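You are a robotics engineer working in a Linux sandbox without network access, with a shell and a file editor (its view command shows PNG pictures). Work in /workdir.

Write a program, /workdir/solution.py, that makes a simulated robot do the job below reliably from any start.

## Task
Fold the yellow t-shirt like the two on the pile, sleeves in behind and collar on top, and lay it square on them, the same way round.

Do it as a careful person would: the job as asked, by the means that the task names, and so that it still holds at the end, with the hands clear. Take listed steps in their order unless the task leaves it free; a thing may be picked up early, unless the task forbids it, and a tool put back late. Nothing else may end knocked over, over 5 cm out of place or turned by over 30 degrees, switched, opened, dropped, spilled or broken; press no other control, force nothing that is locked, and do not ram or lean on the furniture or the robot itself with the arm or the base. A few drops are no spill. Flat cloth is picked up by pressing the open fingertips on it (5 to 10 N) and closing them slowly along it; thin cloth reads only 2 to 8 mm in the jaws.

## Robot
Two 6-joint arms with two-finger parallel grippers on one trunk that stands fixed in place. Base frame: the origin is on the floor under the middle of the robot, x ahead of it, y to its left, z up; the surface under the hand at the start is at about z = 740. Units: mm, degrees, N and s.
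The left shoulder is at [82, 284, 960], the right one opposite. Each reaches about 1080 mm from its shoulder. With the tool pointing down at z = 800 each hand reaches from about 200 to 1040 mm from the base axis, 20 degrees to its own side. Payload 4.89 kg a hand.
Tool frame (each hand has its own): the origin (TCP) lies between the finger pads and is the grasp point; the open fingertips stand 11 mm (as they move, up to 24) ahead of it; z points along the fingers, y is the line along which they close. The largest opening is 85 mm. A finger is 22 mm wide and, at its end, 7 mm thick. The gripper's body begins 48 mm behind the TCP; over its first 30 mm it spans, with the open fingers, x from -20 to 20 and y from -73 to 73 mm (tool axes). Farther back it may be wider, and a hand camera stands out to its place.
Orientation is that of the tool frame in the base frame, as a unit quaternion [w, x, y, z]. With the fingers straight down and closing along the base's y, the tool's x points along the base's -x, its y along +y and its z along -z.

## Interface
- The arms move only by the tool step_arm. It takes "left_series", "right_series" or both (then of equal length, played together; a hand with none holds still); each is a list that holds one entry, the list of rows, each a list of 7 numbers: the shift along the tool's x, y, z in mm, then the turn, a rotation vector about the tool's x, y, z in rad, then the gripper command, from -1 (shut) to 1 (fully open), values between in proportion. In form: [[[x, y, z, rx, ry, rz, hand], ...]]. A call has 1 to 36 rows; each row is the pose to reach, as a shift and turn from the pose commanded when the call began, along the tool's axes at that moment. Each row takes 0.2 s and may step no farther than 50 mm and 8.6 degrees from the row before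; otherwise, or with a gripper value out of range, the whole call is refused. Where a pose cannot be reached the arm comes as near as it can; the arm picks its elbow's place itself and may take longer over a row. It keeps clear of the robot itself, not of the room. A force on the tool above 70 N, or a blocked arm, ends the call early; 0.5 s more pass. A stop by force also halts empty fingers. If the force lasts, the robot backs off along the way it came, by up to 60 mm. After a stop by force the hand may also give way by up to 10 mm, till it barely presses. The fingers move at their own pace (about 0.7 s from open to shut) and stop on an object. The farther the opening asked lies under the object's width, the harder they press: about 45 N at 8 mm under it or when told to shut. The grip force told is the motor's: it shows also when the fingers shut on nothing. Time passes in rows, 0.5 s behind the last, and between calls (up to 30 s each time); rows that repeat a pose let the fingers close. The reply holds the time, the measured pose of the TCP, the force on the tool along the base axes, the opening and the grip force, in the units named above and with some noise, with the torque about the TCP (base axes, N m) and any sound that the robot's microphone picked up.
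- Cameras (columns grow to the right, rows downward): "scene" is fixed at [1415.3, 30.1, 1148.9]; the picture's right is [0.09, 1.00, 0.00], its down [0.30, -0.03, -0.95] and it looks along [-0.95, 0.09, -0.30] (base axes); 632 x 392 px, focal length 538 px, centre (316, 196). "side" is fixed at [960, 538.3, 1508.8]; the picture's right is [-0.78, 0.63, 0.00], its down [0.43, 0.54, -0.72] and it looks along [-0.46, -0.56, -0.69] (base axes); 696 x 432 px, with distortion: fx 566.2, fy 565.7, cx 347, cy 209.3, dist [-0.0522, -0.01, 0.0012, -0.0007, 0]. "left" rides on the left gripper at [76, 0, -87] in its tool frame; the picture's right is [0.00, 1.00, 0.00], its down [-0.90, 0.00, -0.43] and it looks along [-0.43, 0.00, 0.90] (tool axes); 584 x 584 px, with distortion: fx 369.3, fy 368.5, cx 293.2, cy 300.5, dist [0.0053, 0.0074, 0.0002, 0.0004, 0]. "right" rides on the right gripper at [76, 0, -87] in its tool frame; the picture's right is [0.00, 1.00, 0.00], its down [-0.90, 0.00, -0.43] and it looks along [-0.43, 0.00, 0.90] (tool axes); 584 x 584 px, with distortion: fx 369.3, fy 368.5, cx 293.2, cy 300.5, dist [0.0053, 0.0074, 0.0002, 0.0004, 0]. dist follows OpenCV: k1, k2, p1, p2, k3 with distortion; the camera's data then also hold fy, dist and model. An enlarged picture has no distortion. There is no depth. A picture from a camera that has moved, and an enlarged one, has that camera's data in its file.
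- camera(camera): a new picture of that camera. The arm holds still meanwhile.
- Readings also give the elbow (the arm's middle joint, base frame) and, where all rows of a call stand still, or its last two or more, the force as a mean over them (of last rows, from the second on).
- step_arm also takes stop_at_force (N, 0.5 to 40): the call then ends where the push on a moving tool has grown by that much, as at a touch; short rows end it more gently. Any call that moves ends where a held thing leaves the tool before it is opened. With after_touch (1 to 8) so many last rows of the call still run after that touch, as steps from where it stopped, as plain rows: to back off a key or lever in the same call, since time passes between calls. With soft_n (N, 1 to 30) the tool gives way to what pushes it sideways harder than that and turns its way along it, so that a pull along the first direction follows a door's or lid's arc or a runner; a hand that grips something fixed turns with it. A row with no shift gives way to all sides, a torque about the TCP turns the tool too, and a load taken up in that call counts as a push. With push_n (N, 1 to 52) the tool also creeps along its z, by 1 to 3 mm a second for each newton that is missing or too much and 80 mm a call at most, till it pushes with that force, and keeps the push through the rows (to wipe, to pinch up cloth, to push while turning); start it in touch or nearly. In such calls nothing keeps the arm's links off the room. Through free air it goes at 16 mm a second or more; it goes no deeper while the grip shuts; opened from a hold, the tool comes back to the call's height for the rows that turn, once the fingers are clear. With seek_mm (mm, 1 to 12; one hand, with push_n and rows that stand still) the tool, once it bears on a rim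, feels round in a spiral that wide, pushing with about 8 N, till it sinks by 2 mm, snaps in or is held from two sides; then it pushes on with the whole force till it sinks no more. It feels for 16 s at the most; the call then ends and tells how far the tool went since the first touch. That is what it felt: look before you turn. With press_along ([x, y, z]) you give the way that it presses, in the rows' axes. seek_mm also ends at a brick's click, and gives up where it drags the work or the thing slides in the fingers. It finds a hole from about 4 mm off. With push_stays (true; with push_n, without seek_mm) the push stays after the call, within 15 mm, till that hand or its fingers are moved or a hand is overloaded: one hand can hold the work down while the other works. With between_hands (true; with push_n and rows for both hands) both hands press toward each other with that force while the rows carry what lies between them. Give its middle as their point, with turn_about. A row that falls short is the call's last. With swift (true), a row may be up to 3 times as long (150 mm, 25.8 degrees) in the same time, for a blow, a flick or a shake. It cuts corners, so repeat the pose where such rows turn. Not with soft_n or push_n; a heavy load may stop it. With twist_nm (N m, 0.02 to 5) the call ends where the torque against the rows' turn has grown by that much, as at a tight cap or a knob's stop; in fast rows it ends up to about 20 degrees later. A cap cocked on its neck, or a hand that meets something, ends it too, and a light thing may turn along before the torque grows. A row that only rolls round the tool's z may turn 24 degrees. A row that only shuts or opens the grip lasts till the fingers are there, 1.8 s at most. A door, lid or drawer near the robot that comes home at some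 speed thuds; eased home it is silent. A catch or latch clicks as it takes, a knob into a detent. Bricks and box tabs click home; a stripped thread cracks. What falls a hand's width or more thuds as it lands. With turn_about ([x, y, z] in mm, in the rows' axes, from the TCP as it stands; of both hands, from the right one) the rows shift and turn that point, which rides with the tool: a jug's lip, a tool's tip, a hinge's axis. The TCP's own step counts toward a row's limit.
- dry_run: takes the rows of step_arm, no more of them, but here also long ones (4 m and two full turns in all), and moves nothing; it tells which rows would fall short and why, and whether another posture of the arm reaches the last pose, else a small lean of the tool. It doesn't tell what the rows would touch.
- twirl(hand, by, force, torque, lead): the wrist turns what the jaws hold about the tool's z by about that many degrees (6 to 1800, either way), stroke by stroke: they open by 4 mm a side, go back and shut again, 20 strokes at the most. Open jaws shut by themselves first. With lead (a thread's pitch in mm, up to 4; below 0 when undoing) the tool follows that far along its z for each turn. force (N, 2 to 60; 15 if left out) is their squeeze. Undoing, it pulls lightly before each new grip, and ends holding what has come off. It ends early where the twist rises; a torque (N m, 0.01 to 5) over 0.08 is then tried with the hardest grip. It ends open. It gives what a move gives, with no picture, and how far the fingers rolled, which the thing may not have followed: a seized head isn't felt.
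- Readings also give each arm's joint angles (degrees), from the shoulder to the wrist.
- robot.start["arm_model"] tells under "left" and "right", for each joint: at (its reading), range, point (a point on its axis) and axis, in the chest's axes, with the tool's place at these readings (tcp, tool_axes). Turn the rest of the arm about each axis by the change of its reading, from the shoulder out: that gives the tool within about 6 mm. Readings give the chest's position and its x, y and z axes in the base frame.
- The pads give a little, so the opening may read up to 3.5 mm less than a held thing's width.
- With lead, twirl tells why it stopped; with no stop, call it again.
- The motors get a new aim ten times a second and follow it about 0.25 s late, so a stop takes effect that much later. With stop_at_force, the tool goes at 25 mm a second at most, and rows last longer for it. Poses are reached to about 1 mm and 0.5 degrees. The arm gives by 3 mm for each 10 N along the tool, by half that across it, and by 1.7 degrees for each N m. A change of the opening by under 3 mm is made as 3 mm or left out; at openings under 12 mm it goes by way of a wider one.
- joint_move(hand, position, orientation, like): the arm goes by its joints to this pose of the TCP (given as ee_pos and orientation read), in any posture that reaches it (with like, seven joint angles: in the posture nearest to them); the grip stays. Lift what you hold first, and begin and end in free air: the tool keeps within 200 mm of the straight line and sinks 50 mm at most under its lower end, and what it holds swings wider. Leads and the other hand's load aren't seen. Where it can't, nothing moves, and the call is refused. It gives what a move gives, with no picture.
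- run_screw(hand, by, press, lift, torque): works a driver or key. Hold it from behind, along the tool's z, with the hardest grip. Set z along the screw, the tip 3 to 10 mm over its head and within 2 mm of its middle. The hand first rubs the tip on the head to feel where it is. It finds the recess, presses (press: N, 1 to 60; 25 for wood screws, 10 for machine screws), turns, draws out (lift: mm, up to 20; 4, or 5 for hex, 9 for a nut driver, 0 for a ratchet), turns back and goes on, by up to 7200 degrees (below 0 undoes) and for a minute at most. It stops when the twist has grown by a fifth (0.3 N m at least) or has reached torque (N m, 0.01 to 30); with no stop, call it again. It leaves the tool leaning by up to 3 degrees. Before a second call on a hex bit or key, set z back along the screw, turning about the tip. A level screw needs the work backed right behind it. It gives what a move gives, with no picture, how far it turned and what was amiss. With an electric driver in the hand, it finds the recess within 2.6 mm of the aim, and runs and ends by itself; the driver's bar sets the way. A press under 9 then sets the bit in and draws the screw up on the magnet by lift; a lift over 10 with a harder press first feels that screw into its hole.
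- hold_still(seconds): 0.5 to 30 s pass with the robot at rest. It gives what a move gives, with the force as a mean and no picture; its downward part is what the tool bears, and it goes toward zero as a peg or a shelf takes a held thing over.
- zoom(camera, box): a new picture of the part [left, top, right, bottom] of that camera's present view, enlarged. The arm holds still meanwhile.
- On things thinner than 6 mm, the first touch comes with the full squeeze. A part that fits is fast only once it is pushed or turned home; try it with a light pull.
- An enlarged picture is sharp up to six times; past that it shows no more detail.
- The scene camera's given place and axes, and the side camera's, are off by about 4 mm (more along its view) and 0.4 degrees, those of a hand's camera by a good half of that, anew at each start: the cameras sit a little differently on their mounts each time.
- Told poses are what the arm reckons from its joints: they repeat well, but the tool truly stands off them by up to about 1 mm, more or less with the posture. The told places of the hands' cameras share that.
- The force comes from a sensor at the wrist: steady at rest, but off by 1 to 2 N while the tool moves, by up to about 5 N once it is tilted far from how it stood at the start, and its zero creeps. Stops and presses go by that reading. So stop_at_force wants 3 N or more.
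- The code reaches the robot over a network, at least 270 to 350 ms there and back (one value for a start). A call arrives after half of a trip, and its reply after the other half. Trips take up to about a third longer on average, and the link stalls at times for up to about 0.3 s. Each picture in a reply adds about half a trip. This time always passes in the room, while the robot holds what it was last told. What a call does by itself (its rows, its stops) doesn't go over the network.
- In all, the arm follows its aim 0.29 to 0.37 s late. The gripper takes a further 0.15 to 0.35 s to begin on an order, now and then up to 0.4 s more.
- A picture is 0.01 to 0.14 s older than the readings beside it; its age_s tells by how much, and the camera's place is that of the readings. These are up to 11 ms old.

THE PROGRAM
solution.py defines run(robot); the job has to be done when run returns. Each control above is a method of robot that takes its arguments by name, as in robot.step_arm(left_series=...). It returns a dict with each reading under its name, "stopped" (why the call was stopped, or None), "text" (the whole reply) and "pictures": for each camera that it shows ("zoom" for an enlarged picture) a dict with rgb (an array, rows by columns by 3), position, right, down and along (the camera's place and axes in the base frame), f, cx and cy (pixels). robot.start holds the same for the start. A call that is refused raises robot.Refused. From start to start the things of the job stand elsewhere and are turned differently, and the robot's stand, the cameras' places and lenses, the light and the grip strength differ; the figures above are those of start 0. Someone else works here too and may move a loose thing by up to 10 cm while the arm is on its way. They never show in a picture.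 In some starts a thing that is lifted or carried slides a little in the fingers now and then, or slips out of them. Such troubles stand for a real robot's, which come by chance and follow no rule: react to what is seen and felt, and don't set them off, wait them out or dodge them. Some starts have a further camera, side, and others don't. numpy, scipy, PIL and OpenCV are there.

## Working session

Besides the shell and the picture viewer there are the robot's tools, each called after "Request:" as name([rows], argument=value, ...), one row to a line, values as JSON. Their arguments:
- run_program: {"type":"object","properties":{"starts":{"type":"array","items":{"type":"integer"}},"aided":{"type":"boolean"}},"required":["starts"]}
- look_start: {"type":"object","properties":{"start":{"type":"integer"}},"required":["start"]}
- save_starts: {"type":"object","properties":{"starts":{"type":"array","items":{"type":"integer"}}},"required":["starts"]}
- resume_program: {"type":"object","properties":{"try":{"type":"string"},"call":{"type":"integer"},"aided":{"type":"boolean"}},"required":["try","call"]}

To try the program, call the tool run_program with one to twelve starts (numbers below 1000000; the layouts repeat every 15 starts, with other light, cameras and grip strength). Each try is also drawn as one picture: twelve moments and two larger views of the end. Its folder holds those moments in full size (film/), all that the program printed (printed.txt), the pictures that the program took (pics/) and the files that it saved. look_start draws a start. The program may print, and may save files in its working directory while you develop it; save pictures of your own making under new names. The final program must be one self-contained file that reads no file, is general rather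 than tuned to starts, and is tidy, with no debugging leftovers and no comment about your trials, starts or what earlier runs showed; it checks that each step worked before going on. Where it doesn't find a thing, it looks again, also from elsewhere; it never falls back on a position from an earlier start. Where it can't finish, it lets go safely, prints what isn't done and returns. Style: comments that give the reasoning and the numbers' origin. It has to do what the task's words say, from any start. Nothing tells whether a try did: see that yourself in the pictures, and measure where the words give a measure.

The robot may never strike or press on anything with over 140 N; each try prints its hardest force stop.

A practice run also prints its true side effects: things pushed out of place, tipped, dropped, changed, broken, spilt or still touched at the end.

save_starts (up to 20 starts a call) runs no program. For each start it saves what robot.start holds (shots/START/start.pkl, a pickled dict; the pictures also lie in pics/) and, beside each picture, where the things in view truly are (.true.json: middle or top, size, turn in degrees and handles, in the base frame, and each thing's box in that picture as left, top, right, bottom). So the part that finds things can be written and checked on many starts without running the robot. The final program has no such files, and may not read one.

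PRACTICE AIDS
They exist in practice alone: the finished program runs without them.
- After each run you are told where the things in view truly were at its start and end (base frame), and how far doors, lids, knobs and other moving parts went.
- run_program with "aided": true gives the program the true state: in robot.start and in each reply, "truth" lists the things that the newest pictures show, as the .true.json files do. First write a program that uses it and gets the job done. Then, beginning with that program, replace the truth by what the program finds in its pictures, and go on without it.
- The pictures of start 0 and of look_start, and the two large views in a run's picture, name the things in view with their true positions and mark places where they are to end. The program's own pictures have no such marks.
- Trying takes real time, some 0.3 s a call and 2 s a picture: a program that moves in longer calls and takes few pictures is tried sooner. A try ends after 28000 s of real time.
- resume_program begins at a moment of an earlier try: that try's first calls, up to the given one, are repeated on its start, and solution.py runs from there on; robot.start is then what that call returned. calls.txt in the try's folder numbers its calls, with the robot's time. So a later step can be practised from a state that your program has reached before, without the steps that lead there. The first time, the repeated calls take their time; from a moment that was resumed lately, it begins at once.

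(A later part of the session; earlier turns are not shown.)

```bash
cd /workdir; cat src/b_see.py
```

```text
# ---------------------------------------------------------------- pictures

def project(picture, points):
    """Pixel column and row of points in the base frame; far off the picture if out of view."""
    ray = points - picture["position"]
    depth = ray @ picture["along"]
    x, y = ray @ picture["right"] / np.maximum(depth, 1), ray @ picture["down"] / np.maximum(depth, 1)
    r2 = x * x + y * y
    if picture.get("dist") is not None:
        k1, k2, p1, p2, k3 = picture["dist"]
        gain = 1 + r2 * (k1 + r2 * (k2 + r2 * k3))
        x, y = (x * gain + 2 * p1 * x * y + p2 * (r2 + 2 * x * x),
                y * gain + p1 * (r2 + 2 * y * y) + 2 * p2 * x * y)
    column = np.where((depth < 1) | (r2 > 1.6), -1e4, picture["cx"] + picture["f"] * x)
    return column, picture["cy"] + picture.get("fy", picture["f"]) * y


def disc(radius):
    size = 2 * int(round(radius)) + 1
    return cv2.getStructuringElement(cv2.MORPH_ELLIPSE, (size, size))


def morph(mask, operation, radius):
    return cv2.morphologyEx(mask.astype(np.uint8), operation, disc(radius)) > 0


def largest(mask):
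    labels, count = ndimage.label(mask)
    return labels == 1 + np.argmax(np.bincount(labels.ravel())[1:]) if count else mask


def is_yellow(rgb):
    """Yellow has much more of both red and green than of blue. Grey things in warm light come up
    to 25 levels; glare leaves the shirt only 45, but is brighter than they are."""
    warm = np.minimum(rgb[..., 0], rgb[..., 1])
    least = np.interp(warm, (0, 120, 215, 245), (5, 36, 40, 28))
    return (warm - rgb[..., 2] > least) & (rgb[..., 0] > 0.93 * rgb[..., 1])


def is_red(rgb):
    """Red, with green and blue about level: that leaves out wood and the shirt's orange print."""
    red, green, blue = np.moveaxis(rgb, -1, 0)
    return (red > 1.3 * np.maximum(green, blue) + 10) & (green - blue < 0.17 * red)


def greenness(rgb):
    """Levels of green over a mix of red and blue that a warm or cold cast leaves alone: 20 to 40
    on the table, also in glare, and under 8 on a grey floor."""
    return rgb[..., 1] - 0.6 * rgb[..., 0] - 0.4 * rgb[..., 2]


class Grid:
    """A level raster, seen from above with the base's x up and its y to the left."""

    def __init__(self, centre, half, cell):
        self.cell = cell
        self.corner = np.asarray(centre[:2]) + half
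        self.shape = tuple(np.ceil(2 * (half + np.zeros(2)) / cell).astype(int))
        self.xy = self.place(np.stack(np.indices(self.shape), -1))

    def place(self, cells):
        return self.corner - np.asarray(cells) * self.cell

    def read(self, raster, xy, outside=0.0):
        cells = (self.corner - np.asarray(xy)) / self.cell
        values = ndimage.map_coordinates(raster, cells.reshape(-1, 2).T, output=float, order=1, cval=outside)
        return values.reshape(cells.shape[:-1])

    def view(self, picture, z):
        """The picture thrown on this raster at height z, and where it shows that level."""
        column, row = project(picture, np.dstack([self.xy, np.full(self.shape, z)]))
        maps = column.astype(np.float32), row.astype(np.float32)
        rgb = cv2.remap(picture["rgb"].astype(np.float32), *maps, cv2.INTER_LINEAR)
        return rgb, cv2.remap(picture["clear"], *maps, cv2.INTER_NEAREST) > 0

    def depth(self, mask):
        """Signed distance to the mask's edge in mm, above 0 inside."""
        inside = cv2.distanceTransform(np.pad(mask, 1).astype(np.uint8), cv2.DIST_L2, 5)[1:-1, 1:-1]
        outside = cv2.distanceTransform((~mask).astype(np.uint8), cv2.DIST_L2, 5)
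        return self.cell * np.where(mask, inside - 0.5, 0.5 - outside)

    def outline(self, mask, step=2.0):
        """The mask's outer edge, anticlockwise from above, as points `step` mm apart."""
        found = cv2.findContours(mask.astype(np.uint8), cv2.RETR_EXTERNAL, cv2.CHAIN_APPROX_NONE)[0]
        line = self.place(max(found, key=len)[:, 0, ::-1])
        line = ndimage.gaussian_filter1d(line, 1.2, axis=0, mode="wrap")
        if np.sum(line[:, 0] * np.roll(line[:, 1], -1) - line[:, 1] * np.roll(line[:, 0], -1)) < 0:
            line = line[::-1]
        line = np.vstack([line, line[:1]])
        run = np.r_[0, np.cumsum(norm(np.diff(line, axis=0)))]
        return np.stack([np.interp(np.arange(0, run[-1], step), run, line[:, k]) for k in (0, 1)], 1)


def clear_of_robot(picture, pos, rot, opening, other_links):
    """The pixels of a hand's picture that neither its own fingers nor the other arm cover."""
    clear = np.ones(picture["rgb"].shape[:2], np.uint8)
    half = opening / 2

    def blank(points):
        column, row = project({**picture, "dist": None}, points)
        pixels = np.stack([column, row], 1)[column > -9e3]
        if len(pixels) > 2:
            cv2.fillConvexPoly(clear, cv2.convexHull(pixels.astype(np.int32)), 0)

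    # Each finger's pad and its links, and the palm, as boxes in the tool frame with 3 mm to spare.
    boxes = [((-22, 22), (-40, 40), (-75, -44))]
    for side in (-1, 1):
        boxes.append(((-14, 14), (side * (half - 3), side * (half + 13)), (-30, tip_ahead(opening) + 3)))
        boxes.append(((-17, 19), (side * (half - 12), side * (half + 34)), (-60, tip_ahead(opening) - 36)))
    for box in boxes:
        blank(pos + np.array(list(itertools.product(*box))) @ rot.T)
    ball = np.array([unit(vec(*v)) for v in itertools.product((-1, 0, 1), repeat=3)])
    for start, end, radius in other_links.values():
        for first, second in itertools.pairwise(np.linspace(start, end, 6)):
            blank(np.vstack([first + ball * (radius + 25), second + ball * (radius + 25)]))
    return clear


def fit_line(points):
    """A point on the best line, its way (first point to last) and the points' RMS distance."""
    middle = points.mean(0)
    along = np.linalg.svd(points - middle, full_matrices=False)[2][0]
    along = along * np.sign(along @ (points[-1] - points[0]) + 1e-9)
    return middle, along, float(np.std((points - middle) @ left_of(along)))


class Frame:
    """A garment's own axes: u across it to the left, v along it towards the collar."""

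    def __init__(self, origin, axis):
        self.origin, self.axis, self.across = np.asarray(origin, float), unit(axis), left_of(unit(axis))

    def at(self, u, v):
        return self.origin + np.multiply.outer(u, self.across) + np.multiply.outer(v, self.axis)

    def own(self, xy):
        return (xy - self.origin) @ self.across, (xy - self.origin) @ self.axis


class Grip:
    """A place to pinch: the fingers come down around xy and close along `across`, while their
    middle moves by `shift` that way."""

    def __init__(self, xy, across, opening, shift=0.0, merit=0.0):
        self.xy, self.across, self.opening, self.shift, self.merit = xy, unit(across), opening, shift, merit

    def reversed(self):
        """The same grip with the fingers' places swapped."""
        return Grip(self.xy, -self.across, self.opening, -self.shift, self.merit)

    def fingers(self):
        return self.xy + np.outer((-1, 1), self.across) * (self.opening / 2 + 4)


def edge_grip(edge, inward, bite, outside=12.0):
    """One finger pins the cloth `bite` mm inside its edge and stays there, so that nothing is
    dragged; the other comes along the table from outside and turns the edge up against it."""
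    opening = bite + outside
    return Grip(edge + (bite - opening / 2) * inward, inward, opening, shift=opening / 2)


class Cloth:
    """The yellow shirt's outline at height z: what no picture shows to be anything else."""

    def __init__(self, grid, pictures, z):
        views = [grid.view(picture, z) for picture in pictures]
        self.grid, self.picture, (self.rgb, seen) = grid, pictures[0], views[0]
        yellow = np.all([is_yellow(rgb) | ~shown for rgb, shown in views], 0) & seen
        self.mask = ndimage.binary_fill_holes(largest(morph(yellow, cv2.MORPH_OPEN, 1)))
        self.area = self.mask.sum() * grid.cell ** 2
        # Even a tight heap covers a hand's breadth squared.
        self.found = self.area > 100 ** 2
        if self.found:
            self.centre = grid.xy[self.mask].mean(0)
            self.edge = grid.outline(self.mask)
            self.depth = grid.depth(self.mask)
            rim = morph(self.mask, cv2.MORPH_DILATE, 2) & ~self.mask
            self.whole = (rim & ~seen).sum() < 10 and not (self.mask[[0, -1]].any() or self.mask[:, [0, -1]].any())

    def inside(self, xy):
        return self.grid.read(self.depth, xy, -99.0)

    def stretch(self, start, end):
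        """The outline between two of its point numbers, going anticlockwise."""
        return self.edge[np.arange(start, start + (end - start) % len(self.edge) + 1) % len(self.edge)]

    def corners(self, arm=36.0, sharper=128.0):
        """Point numbers of the outline's outward corners, as measured over `arm` mm to each side."""
        steps = int(arm / 2)
        before, after = self.edge - np.roll(self.edge, steps, 0), np.roll(self.edge, -steps, 0) - self.edge
        bend = np.degrees(np.arctan2(before[:, 0] * after[:, 1] - before[:, 1] * after[:, 0], dot(before, after)))
        peak = bend == ndimage.maximum_filter1d(bend, 2 * steps + 1, mode="wrap")
        return np.flatnonzero(peak & (bend > 180 - sharper))

    def ends(self, usable):
        """Grips on the parts that stick out, with more merit the narrower they are. Each is as near
        its part's tip as is `usable`, for the tip may hang over the table's edge."""
        before, after = np.roll(self.edge, 33, 0), np.roll(self.edge, -33, 0)
        out = self.edge - (before + after) / 2
        convex = out[:, 0] * (after - before)[:, 1] > out[:, 1] * (after - before)[:, 0]
        # 66 mm along the outline to each side: 0 on a straight edge, 0.3 at a square corner and
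        # 0.6 at the end of a sleeve.
        narrow = ndimage.gaussian_filter1d(np.where(convex, 1 - norm(after - before) / 132, 0), 2, mode="wrap")
        grips = []
        for k in np.flatnonzero((narrow == ndimage.maximum_filter1d(narrow, 41, mode="wrap")) & (narrow > 0.08)):
            for depth, twist in itertools.product((22, 32, 42, 54, 66), (90, 65, 115)):
                xy, across = self.edge[k] - depth * unit(out[k]), way(bearing(-out[k]) + twist)
                # Where the cloth goes on, it may be another part's: that finger stays close.
                runs = vec(self.run(xy, across), self.run(xy, -across))
                to_left, to_right = np.where(runs < 30, runs, 16)
                grip = Grip(xy + across * (to_left - to_right) / 2, across,
                            max(to_left + to_right + 16, 48), merit=narrow[k])
                if usable(grip):
                    grips.append(grip)
                    break
        return grips

    def run(self, start, direction):
        """How far the cloth goes on unbroken from a point along a direction."""
        return float(np.argmin(self.inside(start + np.outer(np.arange(600.0), direction)) > 0))

    def reach(self, start, direction):
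        """How far the cloth goes from a point along a direction; 0 if there is none that way."""
        run = np.arange(0, 600.0)
        on = np.flatnonzero(self.inside(start + np.outer(run, direction)) > 0)
        return float(run[on[-1]]) if len(on) else 0.0

    def sides(self, frame, heights):
        """How far the cloth reaches from a frame's axis at these v: to the left, and to the right."""
        return np.array([[self.reach(frame.at(0, v), side * frame.across) for v in heights] for side in (1, -1)])

    def follow(self, frame, u, v):
        """The frame moved so that its points (u, v) lie on this outline, and the mean mm left."""
        def moved(change):
            return Frame(frame.origin + change[:2], way(bearing(frame.axis) + change[2]))

        fits = [optimize.least_squares(lambda change: self.inside(moved(change).at(u, v)), (x, y, 0.0),
                                       loss="soft_l1", f_scale=2, x_scale=(4, 4, 1))
                for x, y in itertools.product((0.1, -70, 70), repeat=2)]
        best = min(fits, key=lambda fit: abs(fit.fun).mean() + 0.01 * norm(fit.x))
        return moved(best.x), abs(best.fun).mean()

    def oblong(self, axis):
        """The frame in the middle of a folded shirt, square to its sides, and its width and length."""
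        frame = Frame(self.centre, axis)
        for _ in range(2):
            heights = np.linspace(-0.36, 0.3, 12) * np.ptp(frame.own(self.edge)[1])
            left, right = self.sides(frame, heights)
            middle, along, _ = fit_line(frame.at((left - right) / 2, heights))
            frame = Frame(middle, along)
        fold = -np.median([self.run(frame.at(u, 0), -frame.axis) for u in range(-60, 61, 30)])
        end = frame.own(self.edge)[1].max()
        return Frame(frame.at(0, (fold + end) / 2), frame.axis), np.median(left + right), end - fold

    def shows_print(self, xy):
        """Whether the front's print, an orange disc 40 mm wide, shows within 50 mm of xy. It has
        far less green than the cloth all round it, but as much red, which a shadow has not."""
        red, green = self.rgb[..., 0], self.rgb[..., 1]
        near = (norm(self.grid.xy - xy) < 50) & (self.depth > 25)

        def spot_and_ring(values):
            spot = cv2.GaussianBlur(values, (0, 0), 6 / self.grid.cell)
            steps = [34 / self.grid.cell * way(angle) for angle in range(0, 360, 45)]
            return spot, np.array([ndimage.shift(spot, step, order=0, mode="nearest") for step in steps])

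        share, shares = spot_and_ring(green / (red + 1))
        light, lights = spot_and_ring(red)
        return bool((near & (share < np.sort(shares, 0)[1] - 0.06) & (light > 0.9 * np.median(lights, 0))).any())


class Hem:
    """A straight edge between two square corners, with the side seams that run up from them."""

    def __init__(self, cloth, start, end):
        edge = cloth.stretch(start, end)
        self.line = fit_line(edge[8:-8])
        # The outline runs anticlockwise: down the left seam, along the hem and up the right seam.
        self.seams = {1: fit_line(cloth.stretch(start - 75, start - 10)[::-1]),
                      -1: fit_line(cloth.stretch(end + 10, end + 75))}
        self.corner = {1: edge[0], -1: edge[-1]}
        axis = unit(self.seams[1][1] + self.seams[-1][1])
        self.frame = Frame((edge[0] + edge[-1]) / 2, axis)
        self.width = (self.seams[1][0] - self.seams[-1][0]) @ self.frame.across
        splay = abs(wrap(bearing(self.seams[1][1]) - bearing(self.seams[-1][1])))
        skew = abs(wrap(bearing(axis) - bearing(left_of(self.line[1]))))
        crooked = self.line[2] + self.seams[1][2] + self.seams[-1][2]
        # About 1 for a shirt that lies open, and over 3 for the chance edges of a heap.
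        self.fault = splay / 15 + skew / 15 + crooked / 7


def find_hem(cloth, least, most):
    """The pair of corners between `least` and `most` mm apart that looks most like a hem, if any does."""
    hems = []
    for start, end in itertools.permutations(cloth.corners(), 2):
        chord = norm(cloth.edge[start] - cloth.edge[end])
        if least < chord < most and 2 * len(cloth.stretch(start, end)) < 1.25 * chord:
            hems.append(Hem(cloth, start, end))
    return min((hem for hem in hems if hem.fault < 2.6), key=lambda hem: hem.fault, default=None)


class Pile:
    """The top shirt of the pile: its middle, its size and the way to its collar."""

    def __init__(self, grid, picture, top):
        rgb, seen = grid.view(picture, top - 6)      # its rounded rim makes the outline
        mask = ndimage.binary_fill_holes(largest(morph(is_red(rgb) & seen, cv2.MORPH_OPEN, 2)))
        self.found = mask.sum() * grid.cell ** 2 > 120 ** 2
        if not self.found:
            return
        self.top = top
        self.whole = not (morph(mask, cv2.MORPH_DILATE, 3) & ~seen).any()
        middle, size, angle = cv2.minAreaRect(grid.outline(mask).astype(np.float32))
        self.width, self.length = sorted(size)
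        frame = Frame(middle, way(angle + (0 if size[0] > size[1] else 90)))
        # The neckband's seams are the only dark lines well inside the outline.
        light = rgb.sum(-1)
        lines = np.clip(cv2.GaussianBlur(light, (0, 0), 8 / grid.cell) - cv2.GaussianBlur(light, (0, 0), 1), 4, None)
        u, v = frame.own(grid.xy)
        band = (grid.depth(mask) > 10) & (abs(u) < self.width / 3) & (abs(v) > self.length / 5)
        self.contrast = lines[band & (v > 0)].mean() / lines[band & (v < 0)].mean()
        self.frame = Frame(middle, frame.axis * (1 if self.contrast > 1 else -1))

    def distance(self, xy):
        """Mm outside the pile; the shirt underneath may stand out by 12."""
        u, v = self.frame.own(xy)
        du, dv = abs(u) - self.width / 2 - 12, abs(v) - self.length / 2 - 12
        return np.hypot(np.maximum(du, 0), np.maximum(dv, 0)) + np.minimum(np.maximum(du, dv), 0)
```

```bash
cd /workdir; cat src/c_move.py
```

```text
# ---------------------------------------------------------------- moving

# A pose is seven numbers: the point of the shut fingertips, the yaw (at 0 the fingers close along
# y and the camera is behind them), the way in which the fingers lean from straight down (x and y,
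# in degrees) and the opening.
XY, TIP, Z, YAW, LEAN, OPENING = slice(0, 2), slice(0, 3), 2, 3, slice(4, 6), 6
SHUT_TIP = tip_ahead(12.0)
STRIDE, SWING = 48.0, 8.2                    # mm and degrees a row, just inside the robot's limits
EXTRA_LEANS = np.array(sorted(np.arange(-60, 80, 1.5), key=abs))


def pose(xy, z, yaw, opening, lean=(0, 0)):
    return np.r_[xy[:2], z, yaw, lean, opening].astype(float)


def altered(base, xy=None, z=None, yaw=None, lean=None, opening=None):
    new = base.copy()
    for part, value in ((XY, xy), (Z, z), (YAW, yaw), (LEAN, lean), (OPENING, opening)):
        if value is not None:
            new[part] = value
    return new


def tilt(lean):
    return Rotation.from_rotvec(np.radians(lean) @ np.array([[0, -1, 0], [1, 0, 0]])).as_matrix()


def tool(poses):
    """The TCP and the tool's axes for a pose, or for an array of poses."""
    rot = tilt(poses[..., LEAN]) @ turn(UP, poses[..., YAW]) @ TOOL_DOWN
    return poses[..., TIP] - SHUT_TIP * rot[..., 2], rot


def other(hand):
    return HANDS[hand == HANDS[0]]


class Hands:
    """Plans and plays the rows of both arms, and keeps the poses that were last commanded."""

    def __init__(self, robot):
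        self.robot, self.read = robot, robot.start
        chest = np.array(robot.start["chest position"])
        self.arm = {hand: Arm(robot.start["arm_model"][hand], chest) for hand in HANDS}
        self.at = {hand: pose((0, 0), 0, 0, self.width(hand)) for hand in HANDS}
        self.ground = lambda xy: TABLE
        self.adopt(HANDS)

    def width(self, hand):
        return self.read[hand + "_grip_width"]

    def force(self, hand):
        return np.array(self.read[hand + "_contact_force"])

    def holds(self, hand):
        """Shut fingers read 0 when empty, and about 2 mm on the least bit of cloth."""
        return self.at[hand][OPENING] == 0 and self.width(hand) > 0.7

    def measured(self, hand):
        rot = Rotation.from_quat(np.roll(self.read[hand + "_orientation"], -1)).as_matrix()
        lean = unit(rot[:2, 2]) * np.degrees(np.arccos(np.clip(-rot[2, 2], -1, 1)))
        tip = self.read[hand + "_ee_pos"] + SHUT_TIP * rot[:, 2]
        before = self.at[hand]
        yaw = before[YAW] + wrap(bearing(-(tilt(lean).T @ rot)[:, 0]) - before[YAW])
        return pose(tip, tip[2], yaw, before[OPENING], lean)

    def adopt(self, hands):
        for hand in hands:
            self.at[hand] = self.measured(hand)

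    def settle(self):
        """At rest in free air the readings tell the commanded poses exactly."""
        self.read = self.robot.hold_still(seconds=0.5)
        self.adopt(HANDS)

    def links(self, hand, poses):
        return self.arm[hand].solve(*tool(poses))[0]

    def yaw_for(self, hand, xy, yaw):
        """The same yaw, counted from the middle of the wrist's range at that place."""
        middle = bearing(xy - self.arm[hand].base[:2])
        return middle + wrap(yaw - middle)

    def can(self, hand, poses):
        """Whether the arm reaches these poses with the camera, palm and wrist off the ground."""
        pos, rot = tool(poses)
        good = self.arm[hand].spare(pos, rot) > MARGIN
        for point, radius in ((CAMERA, 36), (vec(0, 45, -60), 30), (vec(0, -45, -60), 30), (vec(0, 0, -150), 65)):
            place = pos + rot @ point
            good &= place[..., 2] - radius > self.ground(place[..., :2])
        return good

    def within_reach(self, hand, poses):
        """The poses, leant no more than needed. Pointing the fingers away from the arm's base
        adds up to 150 mm of reach; pointing them at it keeps the wrist off the arm itself."""
        poses = np.array(poses)
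        for k in np.flatnonzero(~self.can(hand, poses)):
            trials = np.tile(poses[k], (len(EXTRA_LEANS), 1))
            trials[:, LEAN] += np.outer(EXTRA_LEANS, unit(poses[k, XY] - self.arm[hand].base[:2]))
            good = self.can(hand, trials) & (norm(trials[:, LEAN]) < 75)
            if not good.any():
                return None
            poses[k] = trials[good.argmax()]
        return poses

    def fit(self, ways):
        """A quick test: whether both hands can be at their waypoints, pair by pair."""
        poses = [self.within_reach(hand, ways[hand]) for hand in HANDS]
        return all(line is not None for line in poses) and between_arms(*map(self.links, HANDS, poses)).min() > 0

    def rows(self, ways, stride=STRIDE):
        """Rows that take the hands through their waypoints in step, or None if they can't."""
        ways = {hand: self.within_reach(hand, way_) for hand, way_ in ways.items()}
        if any(way_ is None for way_ in ways.values()):
            return None
        rows = {hand: [self.at[hand]] for hand in ways}
        for goals in zip(*ways.values(), strict=True):
            count = 1
            while True:
                legs, longest = {}, 0
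                for hand, goal in zip(ways, goals):
                    legs[hand] = self.within_reach(hand, np.linspace(rows[hand][-1], goal, count + 1)[1:])
                    if legs[hand] is None or count > 200:
                        return None
                    legs[hand][:, OPENING] = goal[OPENING]
                    pos, rot = tool(np.vstack([rows[hand][-1], legs[hand]]))
                    swing = Rotation.from_matrix(rot[:-1].transpose(0, 2, 1) @ rot[1:]).magnitude()
                    longest = max(longest, norm(np.diff(pos, axis=0)).max() / stride, np.degrees(swing).max() / SWING)
                if longest <= 1:
                    break
                count = max(count + 1, int(count * min(longest, 3 if count > 1 else 99)))
            for hand in ways:
                rows[hand] += list(legs[hand])
        rows = {hand: np.array(line) for hand, line in rows.items()}
        if len(rows) == 2:
            clearance = between_arms(*(self.links(hand, rows[hand]) for hand in rows))
            # Arms that stand too near each other may still move apart.
            if clearance.min() < min(0, clearance[0] - 1):
                return None
        return {hand: line[1:] for hand, line in rows.items()}

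    def move(self, ways, stride=STRIDE, **options):
        """Play waypoints. True if a stop that the options ask for came; any other is a Mishap."""
        rows = self.rows(ways, stride)
        if rows is None:
            raise Mishap("a pose is out of reach")
        if len(rows) == 1:
            self.make_way(*rows, self.links(*rows, *rows.values()))
        held = [hand for hand in HANDS if self.holds(hand)]
        for first in range(0, len(next(iter(rows.values()))), 36):
            series = {}
            for hand in rows:
                part = rows[hand][first:first + 36]
                (pos0, rot0), (pos, rot) = tool(self.at[hand]), tool(part)
                series[hand + "_series"] = [np.column_stack([
                    (pos - pos0) @ rot0, Rotation.from_matrix(rot0.T @ rot).as_rotvec(),
                    np.clip(2 * part[:, OPENING] / WIDE - 1, -1, 1)]).tolist()]
                self.at[hand] = part[-1].copy()
            self.read = self.robot.step_arm(**series, **options)
            # The arm is up to 4 mm from its aim as a fast call ends, and gives 0.3 mm a newton.
            short = any(norm(self.measured(hand)[TIP] - self.at[hand][TIP]) > 9 + 0.4 * norm(self.force(hand))
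                        for hand in rows)
            if self.read["stopped"] or short:
                self.adopt(rows)
                for hand in rows:
                    self.at[hand][OPENING] = self.width(hand) if self.width(hand) > 16 else 0
                if "stop_at_force" in options and self.read["stopped"] and all(map(self.holds, held)):
                    return True
                raise Mishap(self.read["stopped"] or "an arm fell short")
        if any(self.at[hand][OPENING] == 0 and not self.holds(hand) for hand in held):
            raise Mishap("the cloth slipped out")
        return False

    def way_out(self, hand, links):
        """Where the other hand has to be, to be clear of these links of this hand's arm: no farther
        out than it must go. None if there is no such place."""
        idle = other(hand)
        now, base = self.at[idle], self.arm[idle].base
        if between_arms(links, self.links(idle, now)).min() > 25:
            return now
        rests = [pose((x, base[1] + np.sign(base[1]) * y), max(now[Z], TABLE + 380), 0, now[OPENING])
                 for y in (-200, -80, 40, 160, 280) for x in (420, 560)]
        room = [min(between_arms(links, self.links(idle, rest)).min(), 60) for rest in rests]
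        return next((rests[k] for k in np.argsort(-np.array(room), kind="stable")
                     if room[k] > 5 and self.rows({idle: [rests[k]], hand: [self.at[hand]]})), None)

    def make_way(self, hand, links):
        rest = self.way_out(hand, links)
        if rest is None:
            raise Mishap("the arms are in each other's way")
        if rest is not self.at[other(hand)]:
            self.move({other(hand): [rest], hand: [self.at[hand]]})

    def strain(self, hand, waypoints):
        """A measure of how ill these waypoints suit a hand: the rows that they take, and the
        degrees of lean that its reach adds to them. Infinite if it can't go through them."""
        rows = self.rows({hand: waypoints})
        if rows is None or self.way_out(hand, self.links(hand, rows[hand])) is None:
            return np.inf
        added = self.within_reach(hand, waypoints)[:, LEAN] - np.array(waypoints)[:, LEAN]
        return len(rows[hand]) + norm(added).max() + norm(waypoints[0][LEAN])

    def picture(self, hand):
        picture = dict(self.robot.camera(camera=hand)["pictures"][hand])
        picture["clear"] = clear_of_robot(picture, *tool(self.at[hand]), self.width(hand),
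                                          self.links(other(hand), self.at[other(hand)]))
        return picture

    def viewpoint(self, hand, target, eye):
        """The pose with the camera at `eye`. The fingers hide one side of its picture, so the
        target goes 11 degrees to the other side, in the middle of what is left."""
        slant = target[:2] - eye[:2]
        lean = unit(slant) * np.degrees(np.arctan2(norm(slant), eye[2] - target[2]))
        poses = np.array([pose((0, 0), 0, yaw, WIDE, lean - (CAMERA_LEAN - 11) * way(yaw))
                          for yaw in (0, bearing(eye[:2] - self.arm[hand].base[:2]))])
        pos, rot = tool(poses)
        poses[:, TIP] = eye - pos - rot @ CAMERA
        return next(iter(poses[self.can(hand, poses)]), None)

    def look(self, target, height, aside=(0, 0), hands=HANDS):
        """A picture of the target from `height` above it, as straight down as an arm can take it."""
        for back, hand in itertools.product((0, 50, -50, 100, -100, 160, 230, 300, 400), hands):
            eye = target + lift(aside + back * unit(self.arm[hand].base[:2] - target[:2]), height)
            goal = self.viewpoint(hand, target, eye)
            if goal is not None and self.strain(hand, [goal]) < np.inf:
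                links = {**self.links(hand, goal), "sight": (target, eye - 200 * UP, 0.33 * height)}
                if self.way_out(hand, links) is not None:
                    self.make_way(hand, links)
                self.move({hand: [goal]})
                self.settle()
                return self.picture(hand)
        raise Mishap("no arm can look there")

    def feel(self, hand, xy, about):
        """The height of what lies under xy, felt with the open fingers, which give the most."""
        above = about + 30
        start = self.pinch_pose(hand, xy, above, 0, WIDE)
        if start is None:
            return None
        self.move({hand: [altered(start, z=start[Z] + 80), start]})
        touched = self.move({hand: [altered(start, z=start[Z] - 55)]}, stop_at_force=3)
        end = self.at[hand]
        height = above + end[Z] - start[Z] - 0.3 * self.force(hand)[2]
        self.move({hand: [altered(end, z=end[Z] + 120)]})
        return height if touched else None

    def pinch_pose(self, hand, xy, level, yaw, opening, lean=0):
        """The pose with both open fingertips on `level`, leant beyond `lean` by as little as the
        arm needs, and if possible only about the line between them."""
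        yaw = self.yaw_for(hand, xy, yaw)
        leans = sorted(itertools.product(np.arange(-38, 39, 2), (0, -3, 3, -6, 6)),
                       key=lambda pair: abs(pair[0]) + 6 * abs(pair[1]))
        poses = np.array([pose(xy, level, yaw, opening, lean + a * way(yaw) + b * way(yaw + 90)) for a, b in leans])
        poses = self.on_tips(poses, opening)
        raised = poses + pose((0, 0), 40, 0, 0)
        return next(iter(poses[self.can(hand, poses) & self.can(hand, raised)]), None)

    @staticmethod
    def on_tips(poses, opening):
        """Shift poses so that it is the lowest corner of the opened fingers that has their height."""
        poses, rot = poses.copy(), tool(poses)[1]
        poses[..., TIP] += (SHUT_TIP - tip_ahead(max(opening, 12))) * rot[..., 2]
        poses[..., Z] += 11 * abs(rot[..., 2, 0]) + opening / 2 * abs(rot[..., 2, 1])
        poses[..., OPENING] = opening
        return poses

    def pinch_way(self, hand, grip, level, flip, lean=0):
        """Waypoints that come down open and close along the ground in seven steps, following the
        fingertips' arc; None if out of reach. `flip` turns the hand round, by 0 or 180 degrees."""
        down = self.pinch_pose(hand, grip.xy, level, bearing(grip.across) - 90 + flip, grip.opening, lean)
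        if down is None:
            return None
        waypoints = [altered(down, z=down[Z] + rise) for rise in (100, 42, 14, 0, -0.1)]
        orders = [*np.linspace(grip.opening, 6, 8)[1:], 0, 0, 0]
        # The fingers begin about a row after the arm, which therefore goes by the order before.
        # It keeps creeping, for a row that only shuts would wait until the fingers met.
        for k, (order, opening) in enumerate(zip(orders, [grip.opening, *np.maximum(orders, 6)])):
            xy = grip.xy + grip.shift * (1 - opening / grip.opening) * grip.across
            waypoints.append(altered(self.on_tips(altered(down, xy=xy, z=level + 0.05 * k), opening), opening=order))
        return waypoints

    def pinch(self, ways):
        self.move(ways)
        if not all(map(self.holds, ways)):
            raise Mishap("a pinch missed the cloth")

    def let_go(self, hand):
        free = altered(self.at[hand], z=self.at[hand][Z] + 8, opening=36)
        self.move({hand: [altered(free, opening=self.at[hand][OPENING]), free,
                          altered(free, z=max(free[Z], TABLE + 150))]})
```

```bash
cd /workdir; head -c 28000 src/d_job.py
```

```text
# ---------------------------------------------------------------- the job

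PRESS = 1.3          # mm that the fingertips are sent under the table top: 5 to 10 N on the cloth
TUNE = dict(round=13, bite=54, press=3, scoop=0, push=10, share=0.73)
SPREAD = 70.0        # mm from the folded shirt's middle line to either hand, about 25 inside its sides
RIM = 9.0            # mm by which a folded shirt's rounded rim makes it look small from above


class Hold:
    """A way of holding the shirt up: the mm between the hands and that hang under them, and, as
    (u, v) from the hands, half of the cloth that a lay leaves and where fingers come down next."""

    def __init__(self, span, hang, cloth, fingers):
        self.span, self.hang, self.cloth, self.fingers = span, hang, cloth, fingers


# The shirt is 315 mm wide, 420 over its sleeves and 425 long.
BY_ENDS = Hold(420, 330, ((0, -15), (110, -15), (215, -15), (180, 60), (165, 160), (0, 130), (60, 265), (165, 265)),
               ((150, 290),))
BY_HEM = Hold(285, 410, ((0, -15), (80, -15), (160, -15), (160, 40), (160, 90), (160, 140), (160, 190), (170, 225),
                         (195, 250), (210, 310), (175, 355), (120, 380), (0, 130), (0, 270), (55, 405)),
              ((0, -32), (176, 15), (215, 295), (80, 420)))


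def over(value):
    return np.maximum(value, 0)


class Job:
    def __init__(self, robot):
        self.hands = Hands(robot)
        self.level = TABLE
        self.last_grips = []
        self.home = None                 # where the pile belongs, while it is elsewhere

    # ------------------------------------------------------------ finding things

    def survey(self):
        """Map the table, find the shirt and the pile on it, and feel how high table and pile are."""
        hands, pictures = self.hands, []
        self.room = Grid(vec(650, -100), vec(600, 1100), 5.0)
        home = {hand: hands.at[hand][1] for hand in HANDS}
        # Looking down and ahead is enough as a rule; then to either side.
        for yaw, lean in ((0, -20), (0, 15), (40, 10), (-40, 10)):
            hands.move({hand: [pose((470, home[hand]), TABLE + 510, yaw, WIDE, lean * way(yaw))] for hand in HANDS})
            hands.settle()
            pictures += [hands.picture(hand) for hand in HANDS]
            if len(pictures) > 2 and self.map_table(pictures):
                break
        else:
            raise GiveUp("the yellow shirt and the pile were not both found")
        self.coarse = Grid(vec(600, -100), vec(460, 900), 20.0)
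        self.low = {hand: self.lean_needed(hand, TABLE + 10) for hand in HANDS}
        self.high = {hand: self.lean_needed(hand, TABLE + BY_HEM.hang + 15) for hand in HANDS}
        self.main = min(HANDS, key=lambda hand: norm(self.pile_at - hands.arm[hand].base[:2]))
        self.feel_heights()

    def map_table(self, pictures):
        views = [self.room.view(picture, TABLE) for picture in pictures]
        bare = [seen & ~morph(is_yellow(rgb), cv2.MORPH_DILATE, 1) for rgb, seen in views]
        green = sum(np.minimum(greenness(rgb), 25) * shown for (rgb, _), shown in zip(views, bare)) / np.maximum(sum(bare), 1)
        table = np.pad(largest(morph(morph(green > 11, cv2.MORPH_CLOSE, 2), cv2.MORPH_OPEN, 4)), 60)
        # Along x and y, bridge up to 500 mm that things on it hide, and cut off what is under 200 long.
        table = ndimage.binary_closing(table, np.ones((101, 1))) | ndimage.binary_closing(table, np.ones((1, 101)))
        table = ndimage.binary_opening(ndimage.binary_opening(table, np.ones((41, 1))), np.ones((1, 41)))[60:-60, 60:-60]
        views = [self.room.view(picture, TABLE + 10) for picture in pictures]
        yellow, red = (largest(table & morph(np.any([test(rgb) & seen for rgb, seen in views], 0), cv2.MORPH_OPEN, 2))
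                       for test in (is_yellow, is_red))
        if min(yellow.sum(), red.sum()) * self.room.cell ** 2 < 120 ** 2:
            return False
        self.shirt_at, self.pile_at = self.room.xy[yellow].mean(0), self.room.xy[red].mean(0)
        self.table = self.room.depth(table)
        return True

    def lean_needed(self, hand, z):
        """A map of the lean that the hand needs to be at height z; 500 where none will do."""
        xy, base = self.coarse.xy.reshape(-1, 2), self.hands.arm[hand].base
        needed = np.full(len(xy), 500.0)
        for lean in sorted(range(-42, 67, 6), key=abs):
            rest = np.flatnonzero(needed == 500)
            out, poses = xy[rest] - base[:2], np.zeros((len(rest), 7))
            poses[:, XY], poses[:, Z], poses[:, YAW] = xy[rest], z, bearing(out.T) - 90 * np.sign(base[1])
            poses[:, LEAN] = lean * out / norm(out)[:, None]
            needed[rest[self.hands.can(hand, poses)]] = abs(lean)
        return needed.reshape(self.coarse.shape)

    def feel_heights(self):
        hands = self.hands
        for _ in range(3):
            self.pile = self.find_pile(TABLE + 40)         # two folded shirts
            top = hands.feel(self.main, self.pile.frame.origin, self.pile.top)
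            if top is not None and top > TABLE + 20:
                break
        else:
            raise GiveUp("the top of the pile was not felt")
        self.pile = self.find_pile(top)
        hands.ground = lambda xy: np.where(self.pile.distance(xy) < 20, self.pile.top, self.level)
        # A bare spot, near where the work will be.
        xy = self.room.xy
        bare = xy[(self.table > 80) & (self.pile.distance(xy) > 90) & (norm(xy - self.shirt_at) > 280)]
        level = hands.feel(self.main, bare[np.argmin(norm(bare - vec(480, self.pile_at[1])))], TABLE)
        if level is None:
            raise GiveUp("the table was not felt")
        self.level = level

    def find_pile(self, top):
        for height in (380, 520, 620):
            picture = self.hands.look(lift(self.pile_at, top), height, hands=self.by_reach(self.pile_at))
            pile = Pile(Grid(self.pile_at, 300, 1.0), picture, top)
            if pile.found:
                self.pile_at = pile.frame.origin
                if pile.whole:
                    return pile
        raise GiveUp("the pile was not found")

    def see_pile(self):
        """Where the pile is now. If it looks smaller than it is, the shirt lies over it."""
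        pile, known = self.find_pile(self.pile.top), self.pile
        if max(abs(pile.width - known.width), abs(pile.length - known.length)) < 12:
            known.frame = Frame(pile.frame.origin, pile.frame.axis * np.sign(pile.frame.axis @ known.frame.axis))
        self.pile_at = known.frame.origin

    def by_reach(self, xy):
        return sorted(HANDS, key=lambda hand: self.coarse.read(self.low[hand], xy, 500) - 15 * (hand == self.main))

    def see_shirt(self, height=620, z=5):
        """The whole shirt from above, with its outline z mm over the table."""
        for _ in range(3):
            picture = self.hands.look(lift(self.shirt_at, self.level), height, hands=self.by_reach(self.shirt_at))
            cloth = Cloth(Grid(self.shirt_at, 400, 2.0), [picture], self.level + z)
            if cloth.found:
                off, self.shirt_at = norm(cloth.centre - self.shirt_at), cloth.centre
                if cloth.whole and off < 130:
                    return cloth
            height = 680
        raise GiveUp("the yellow shirt is not in sight")

    def can_pinch(self, grip):
        """Whether both fingers would come down on the table."""
        fingers = grip.fingers()
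        return self.room.read(self.table, fingers).min() > 0 and self.pile.distance(fingers).min() > 8

    # ------------------------------------------------------------ opening it out

    def open_out(self):
        """Lift and lay the shirt until it lies flat on its front; gives its outline and hem."""
        for _ in range(10):
            try:
                cloth = self.see_shirt()
                # A t-shirt is about 1.7 times as wide open as folded.
                hem = find_hem(cloth, 1.35 * self.pile.width, 1.95 * self.pile.width)
                if hem and self.is_flat(cloth, hem) and not self.is_face_up(cloth, hem) and self.can_finish(hem.frame):
                    return cloth, hem
                if self.pile.distance(cloth.centre) < 0:
                    self.drag([Grip(self.pile.frame.origin, self.pile.frame.across, 50)], self.pile.top)
                elif not (hem and self.lay_by_hem(cloth, hem)):
                    self.lay_by_ends(cloth)
            except Mishap:
                self.put_down()
        raise GiveUp("the shirt could not be laid out flat")

    def is_flat(self, cloth, hem):
        """Full length, straight sides up to the armpits, and a sleeve out on either side."""
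        length, half = cloth.reach(hem.frame.origin, hem.frame.axis), hem.width / 2
        heights = length * np.linspace(0.1, 0.5, 5)
        # The pile's corner or the table's edge may hide a little of a seam.
        seams = np.array([hem.frame.at(side * half, heights) for side in (1, -1)])
        free = (self.pile.distance(seams) > 10) & (self.room.read(self.table, seams) > 0)
        bulge = abs(cloth.sides(hem.frame, heights) - half)
        sleeves = cloth.sides(hem.frame, length * np.linspace(0.62, 0.85, 6))
        shoulders = cloth.sides(hem.frame, [length * 0.87])
        return (1.22 < length / hem.width < 1.42 and (bulge < np.where(free, 14, 30)).all()
                and sleeves.max(1).min() > half + 15 and shoulders.min() > 0.75 * half)

    def is_face_up(self, cloth, hem):
        """The print is on the chest; on a shirt that is too short, that may be turned over."""
        length = cloth.reach(hem.frame.origin, hem.frame.axis)
        return length > 1.1 * hem.width and cloth.shows_print(hem.frame.at(0, 0.88 * hem.width))

    def lay_by_hem(self, cloth, hem):
        along = hem.line[1]
        left, right = (edge_grip(hem.corner[side] + side * 17 * along, left_of(along), 26, 14) for side in (1, -1))
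        # Laid on away from its collar it keeps the same side down; laid towards it, it turns over.
        heading = bearing(hem.frame.axis) + (0 if self.is_face_up(cloth, hem) else 180)
        return self.lay_out((left, right.reversed()), BY_HEM, heading)

    def lay_by_ends(self, cloth):
        # Views from both sides cut away what a tall heap hides of the table between its limbs.
        target, pictures = lift(cloth.centre, self.level), [cloth.picture]
        for side in (1, -1):
            aside = vec(-60, 170 * side)
            pictures.append(self.hands.look(target, 430, aside, self.by_reach(cloth.centre + aside)))
        cloth = Cloth(Grid(cloth.centre, 400, 2.0), pictures, self.level + 6)
        if not cloth.found:
            return
        ends = cloth.ends(self.can_pinch)
        pairs = [pair for pair in itertools.combinations(ends, 2) if norm(pair[0].xy - pair[1].xy) > 150]

        def merit(pair):
            again = all(any(norm(grip.xy - xy) < 60 for xy in self.last_grips) for grip in pair)
            return sum(grip.merit for grip in pair) + min(norm(pair[0].xy - pair[1].xy), 320) / 500 - again

        for pair in sorted(pairs, key=merit, reverse=True)[:3]:
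            if self.lay_out(pair, BY_ENDS):
                return
        self.drag(sorted(ends, key=lambda grip: -grip.merit), self.level)

    def places_to_lay(self, hold, natural=None):
        """Where the hands could end a lay, best first: (cost, their middle, the way they go)."""
        ends, found = self.room.xy[::2, ::2][self.table[::2, ::2] > 0], []
        ends = ends[self.coarse.read(self.low[self.main], ends, 500) < 400]
        for heading in [*range(130, 231, 10), *range(-55, 56, 5)]:
            frame = Frame((0, 0), -way(heading))

            def room(u, v):
                xy = ends + frame.at(u, v)
                return self.room.read(self.table, xy, -99), self.pile.distance(xy)

            def lean(maps, hand, u, v):
                return self.coarse.read(maps[hand], ends + frame.at(u, v), 500)

            # Costs count as degrees of lean. Hands side by side have the most room.
            cost = 0.15 * abs(wrap(2 * heading)) / 2 + 0.01 * norm(ends - self.pile_at)
            # The last lay must go roughly the way that the pile's collar points, and the one before
            # it the opposite way. Two hands can only turn the shirt round in steps.
            astray = abs(wrap(heading - bearing(self.pile.frame.axis)))
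            if natural is None:
                cost += 40 * (astray < 90)
            else:
                cost += 0.5 * over(abs(wrap(heading - natural)) - 55) + 1.5 * over(astray - 70)
            for hand, side in zip(HANDS, np.sign(frame.across[1]) * vec(1, -1)):
                # Cloth may hang over the table's edge a little, but fingers need the table under them.
                for u, v in hold.cloth:
                    inside, clear = room(side * u, v)
                    cost += 0.15 * over(10 - inside) + over(-25 - inside) + 0.1 * over(30 - clear) + over(8 - clear)
                for u, v in hold.fingers:
                    inside, clear = room(side * u, v)
                    cost += 0.3 * over(35 - inside) + 1.5 * over(12 - inside) + 0.2 * over(45 - clear) + 2 * over(18 - clear)
                    cost += 0.6 * lean(self.low, hand if natural is None else self.main, side * u, v)
                # Where the shirt's far end first comes down.
                for u in (50, 150):
                    inside, clear = room(side * u, hold.hang + 35)
                    cost += 0.03 * over(-inside) + 0.1 * over(-clear)
                start = side * hold.span / 2, hold.hang + 35
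                cost += 0.5 * lean(self.low, hand, start[0], 0) + 0.2 * lean(self.high, hand, *start)
                cost += over(200 - self.off_other_arm(hand, ends + frame.at(*start)))
                if natural is not None:
                    # Both hands will have to come down at the hem, and then at the shoulders.
                    cost += 0.5 * over(lean(self.low, hand, side * SPREAD, -10) - 15)
                    cost += 0.25 * over(340 - self.off_other_arm(hand, ends + frame.at(side * SPREAD, hold.hang)))
            for _ in range(8):
                k = cost.argmin()
                found.append((cost[k], ends[k], heading))
                cost[norm(ends - ends[k]) < 25] = np.inf
        return sorted(found, key=lambda place: place[0])

    def off_other_arm(self, hand, xy):
        """Mm from the other arm's base. Its shoulder and upper arm fill the room around and beyond it."""
        off = xy - self.hands.arm[other(hand)].base[:2]
        return np.hypot(off[:, 0], over(off[:, 1] * (1 if hand == "left" else -1)))

    def lay_way(self, end, heading, span, length, flips):
        """Both hands' waypoints, from where the shirt hangs just clear of the table to its release.
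        They go down at 35 degrees until its end trails, then at 45, at which it lies down without
        being dragged or left slack. Unflipped, the hands' cameras are on the outside."""
        ahead, ways = way(heading), {}
        across = left_of(ahead) * np.sign(ahead[0])
        for hand, side, flip in zip(HANDS, (1, -1), flips):
            xy = end + side * across * span / 2
            yaw = self.hands.yaw_for(hand, xy - ahead * length / 2, bearing(-side * across) + flip)
            ways[hand] = [pose(xy - back * ahead, self.level + height, yaw, opening, -lean * ahead)
                          for back, height, lean, opening in (
                              (length + 35, length + 15, 36, 0), (length - 55, length - 50, 30, 0),
                              (40, 50, 28, 0), (0, 15, 28, 0), (0, 15, 28, 28), (-26, 30, 22, 28), (-26, 130, 0, 28))]
        return ways

    def plan_lay(self, grips, hold, natural):
        """The best lay that both arms can do: their pinches, their way up, and lay_way's arguments.
        Each grip closes square to the way in which its cloth will be pulled, to its own right."""
        hands, apart = self.hands, min(norm(grips[0].xy - grips[1].xy), hold.span)
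        pinches = {(hand, grip, flip): hands.pinch_way(hand, grip, self.level - PRESS, flip)
                   for hand in HANDS for grip in grips for flip in (0, 180)}
        places = [place for place in self.places_to_lay(hold, natural) if place[0] < 300]
        for (_, end, heading), flips in itertools.product(places, itertools.product((0, 180), repeat=2)):
            spin = 0 if natural is None else wrap(heading - natural)
            to_left = way(heading - spin + 90 * np.sign(way(heading)[0]))
            pair = sorted(grips, key=lambda grip: -grip.xy @ to_left)
            pinch = {hand: pinches[hand, grip, flip] for hand, grip, flip in zip(HANDS, pair, flips)}
            if not all(pinch.values()):
                continue
            narrow, wide = (self.lay_way(end, heading, width, hold.hang, flips) for width in (apart, hold.span + 15))
            # Up first, so that the cloth leaves the table before it is carried anywhere near the pile.
            up = {}
            for hand in HANDS:
                first, last = pinch[hand][-1], narrow[hand][0]
                up[hand] = [altered(first, z=first[Z] + 30),
                            altered(0.7 * first + 0.3 * last, z=self.level + 0.85 * hold.hang), last]
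            if (hands.fit({hand: up[hand] + wide[hand] for hand in HANDS})
                    and hands.rows({hand: pinch[hand] + up[hand] + wide[hand] for hand in HANDS})
                    and (natural is None or way(heading) @ self.pile.frame.axis < 0
                         or self.can_finish(Frame(end + 15 * way(heading), -way(heading))))):
                return pinch, up, end, heading, flips
        return None

    def lay_out(self, grips, hold, natural=None):
        """Lift the shirt by two grips, pull it taut between them and lay it down. False if the
        hands can't. `natural` is the heading that leaves the wanted side down with no turn."""
        plan = all(map(self.can_pinch, grips)) and self.plan_lay(grips, hold, natural)
        if not plan:
            return False
        hands, (pinch, up, end, heading, flips), span, length = self.hands, plan, hold.span, hold.hang
        self.last_grips = [grip.xy for grip in grips]
        hands.pinch(pinch)
        self.shirt_at = end - way(heading) * hold.cloth[-1][1] / 2
        hands.move(up)
        for far in (span + 15, span + 60, span + 130):
            ways = {hand: way_[:1] for hand, way_ in self.lay_way(end, heading, far, length, flips).items()}
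            if not hands.rows(ways) or hands.move(ways, stride=12, stop_at_force=3):
                break
        # A little slack takes the strain out. If the hands are not as far apart as planned, the
        # arms may need one of them to keep to its planned line.
        taut = norm(hands.at["left"][XY] - hands.at["right"][XY]) - 6
        lays = [self.lay_way(end + side * (taut - span - 15) / 2 * left_of(way(heading)), heading, taut, length, flips)
                for side in (0, 1, -1)] + [self.lay_way(end, heading, min(taut, span + 15), length, flips)]
        hands.move(next((lay for lay in lays if hands.rows(lay, 42)), lays[-1]), stride=42)
        self.last_grips = [hands.at[hand][XY] for hand in HANDS]
        return True

    def drag(self, grips, level):
        """With one hand, draw the shirt out to where both can work on it."""
        for grip in grips:
            for hand, flip in itertools.product(self.by_reach(grip.xy), (0, 180)):
                pinch = self.hands.pinch_way(hand, grip, level - PRESS, flip)
                if pinch and self.hands.strain(hand, pinch) < np.inf:
                    self.hands.pinch({hand: pinch})
                    self.draw_out(hand)
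                    return
        raise GiveUp("no part of the shirt is within reach")

    def put_down(self):
        """Open the hands and lift them. What hangs from one is first drawn out along the table."""
        hands = self.hands
        for _ in range(3):
            try:
                high = [hand for hand in HANDS if hands.holds(hand) and hands.at[hand][Z] > self.level + 60]
                for hand in HANDS:
                    if hand not in high[-1:] and hands.at[hand][OPENING] == 0:
                        hands.let_go(hand)
                if high:
                    self.draw_out(high[-1])
                return
            except Mishap:
                continue
        raise GiveUp("the shirt could not be laid down")

    def draw_out(self, hand):
        hands, now = self.hands, self.hands.at[hand]
        _, end, heading = self.places_to_lay(BY_ENDS)[0]
        self.shirt_at = middle = end - 130 * way(heading)
        side = left_of(way(heading)) * np.sign(way(heading)[0]) * np.sign(hands.arm[hand].base[1])
        for (back, height), flip in itertools.product(((240, 480), (120, 420), (0, 380), (-100, 300)), (0, 180)):
            yaw = hands.yaw_for(hand, middle, bearing(side) + flip)
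            way_ = [altered(now, z=max(now[Z], self.level + 250)), pose(middle - back * side, self.level + height, yaw, 0),
                    pose(middle + 170 * side, self.level + 45, yaw, 0), pose(middle + 200 * side, self.level + 15, yaw, 0)]
            if hands.strain(hand, way_) < np.inf:
                hands.move({hand: way_})
                break
        hands.let_go(hand)

    # ------------------------------------------------------------ folding

    def fold(self, edge, inward, goal, onwards, bite, onto):
        """Turn an edge over so that it comes to lie at `goal`, pointing `onwards`, and let it go
        `onto` mm over the table."""
        # Where the outer finger has no room beside the edge, it comes down on the cloth.
        for outside in (12, 5, -5, -15, -25):
            bite = max(bite, 24 - outside)
            grip = edge_grip(edge, inward, bite, outside)
            if self.can_pinch(grip):
                break
        hands, plans = self.hands, []
        travel, spin = (goal - bite * onwards) - (edge + bite * inward), wrap(bearing(onwards) - bearing(inward))
        for hand, flip in itertools.product(HANDS, (0, 180)):
            pinch = self.can_pinch(grip) and hands.pinch_way(hand, grip, self.level - PRESS, flip)
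            if not pinch:
                continue
            first = pinch[-1]
            arc = [altered(first, xy=first[XY] + share * travel, z=self.level + share * onto + rise * norm(travel),
                           yaw=first[YAW] + share * spin, lean=first[LEAN] - lean * onwards)
                   for share, rise, lean in ARC]
            arc += release(arc[-1], onwards, bite)
            plans.append((hands.strain(hand, pinch + arc) + 8 * (hand != self.main), hand, pinch, arc))
        strain, hand, pinch, arc = min(plans, key=lambda plan: plan[0], default=[np.inf] * 4)
        if strain == np.inf:
            raise Mishap("an edge is out of reach")
        try:
            hands.pinch({hand: pinch})
            hands.move({hand: arc}, stride=32)
        except Mishap:
            hands.let_go(hand)             # the next look tells what is left to do

    def fold_sides(self, cloth, hem):
        """Fold both sides onto the back, to the pile's width: each by its sleeve, then by its hem."""
        frame, half = hem.frame, (self.pile.width + RIM) / 2
        length = cloth.reach(frame.origin, frame.axis)
        for side, part in itertools.product((1, -1), (self.sleeve, self.corner)):
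            for tries in range(4):
                fold = part(cloth, frame, side, half, hem.width, length)
                if side * frame.own(fold[0])[0] < half + 25:
                    break
                if tries == 3:
                    raise Mishap("a side does not stay folded")
                self.fold(*fold[:3], -side * frame.across, fold[3] + 3 * tries, fold[4])
                # The other half's outline, which this fold leaves alone, tells if the shirt has shifted.
                u, v = frame.own(cloth.edge[::4])
                cloth = self.see_shirt(560, 8)
                frame, misfit = cloth.follow(frame, u[side * u < 30], v[side * u < 30])
                if misfit > 8:
                    raise Mishap("the shirt is out of shape")
        return cloth, frame.axis

    @staticmethod
    def sleeve(cloth, frame, side, half, width, length, slant=0, extra=4):
        v = TUNE['share'] * length
        out = cloth.reach(frame.at(0, v), side * frame.across)
        goal = frame.at(side * (2 * (half - extra) - out + 9), v + slant)
        return frame.at(side * out, v), -side * frame.across, goal, 22, 21

    @staticmethod
    def corner(cloth, frame, side, half, width, length, up=30, extra=10):
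        u, v = frame.own(cloth.edge)
        k = np.argmax(side * u - 0.8 * v)
        low, edge, high = cloth.edge[(k - side * np.array([5, up // 2, up // 2 + 14])) % len(u)]
        goal = frame.at(side * (2 * (half - extra) - width / 2 + 9), up)
        return edge, side * left_of(unit(low - high)), goal, 18, 17

    def side_by_side(self, grips, paths, press=PRESS, scoop=0):
        """Both hands' pinches at two grips on one edge, and their waypoints along the first of the
        paths that they can follow; None if there is none. A path's poses are for the point midway
        between the hands, with the angle by which the pair has turned as their yaw."""
        hands, grips = self.hands, sorted(grips, key=lambda grip: -grip.xy[1])
        half = dict(zip(HANDS, np.outer((0.5, -0.5), grips[1].xy - grips[0].xy)))
        # The cameras go on the outside. The wrists lean apart as far as they need to, and the
        # fingers trail less than the path asks where the robot's own shoulders are in the way.
        pinches = {splay: {hand: self.can_pinch(grip) and hands.pinch_way(
            hand, grip, self.level - press, 180 * (left_of(half[hand]) @ grip.across < 0), splay * unit(half[hand]) - scoop * grip.across)
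            for hand, grip in zip(HANDS, grips)} for splay in (0, 7, 14, 21, 28)}
        pinches = {splay: pinch for splay, pinch in pinches.items() if all(pinch.values()) and hands.fit(pinch)}
        for path, trail, (splay, pinch) in itertools.product(paths, (1, 0.6, 0.2), pinches.items()):
            onward = {hand: [] for hand in HANDS}
            for hand, middle in itertools.product(HANDS, path):
                inward = way(bearing(half[hand]) + middle[YAW])
                onward[hand].append(altered(middle, middle[XY] - norm(half[hand]) * inward,
                                            yaw=middle[YAW] + pinch[hand][-1][YAW], lean=trail * middle[LEAN] + splay * inward))
            if hands.fit(onward) and hands.rows({hand: pinch[hand] + onward[hand] for hand in HANDS}, 32):
                self.used = trail, splay, [p is path for p in paths].index(True)
                return pinch, onward, path
        return None

    def plan_hem(self, frame, hems, length):
        """The hands' pinches and waypoints that fold the hem up, and the middle of what that leaves.
        The frame lies on the hem; `hems` are its edge's v at either hand."""
        ahead, bite, folded = frame.axis, 26, self.pile.length + RIM
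        grips = [edge_grip(frame.at(side * SPREAD, v), ahead, bite, 14) for side, v in zip((1, -1), hems)]
        start = frame.at(0, np.mean(hems) + bite)
        # The round of the fold takes up 13 mm of either half.
        travel = frame.at(0, 2 * (length - folded - TUNE["round"]) - bite) - start
        paths = []
        # If the shoulders lie too near the robot or the table's edge, the hands first draw the shirt away.
        for drawn in range(0, 201, 40):
            if self.room.read(self.table, frame.at(vec(-80, 80), length + 10 - drawn)).min() < 0:
                continue
            path = [pose(start - drawn * ahead, self.level + 12, 0, 0)]
            path += [pose(path[0][XY] + share * travel, self.level + share * 36 + rise * norm(travel), 0, 0, -lean * ahead)
                     for share, rise, lean in 
```

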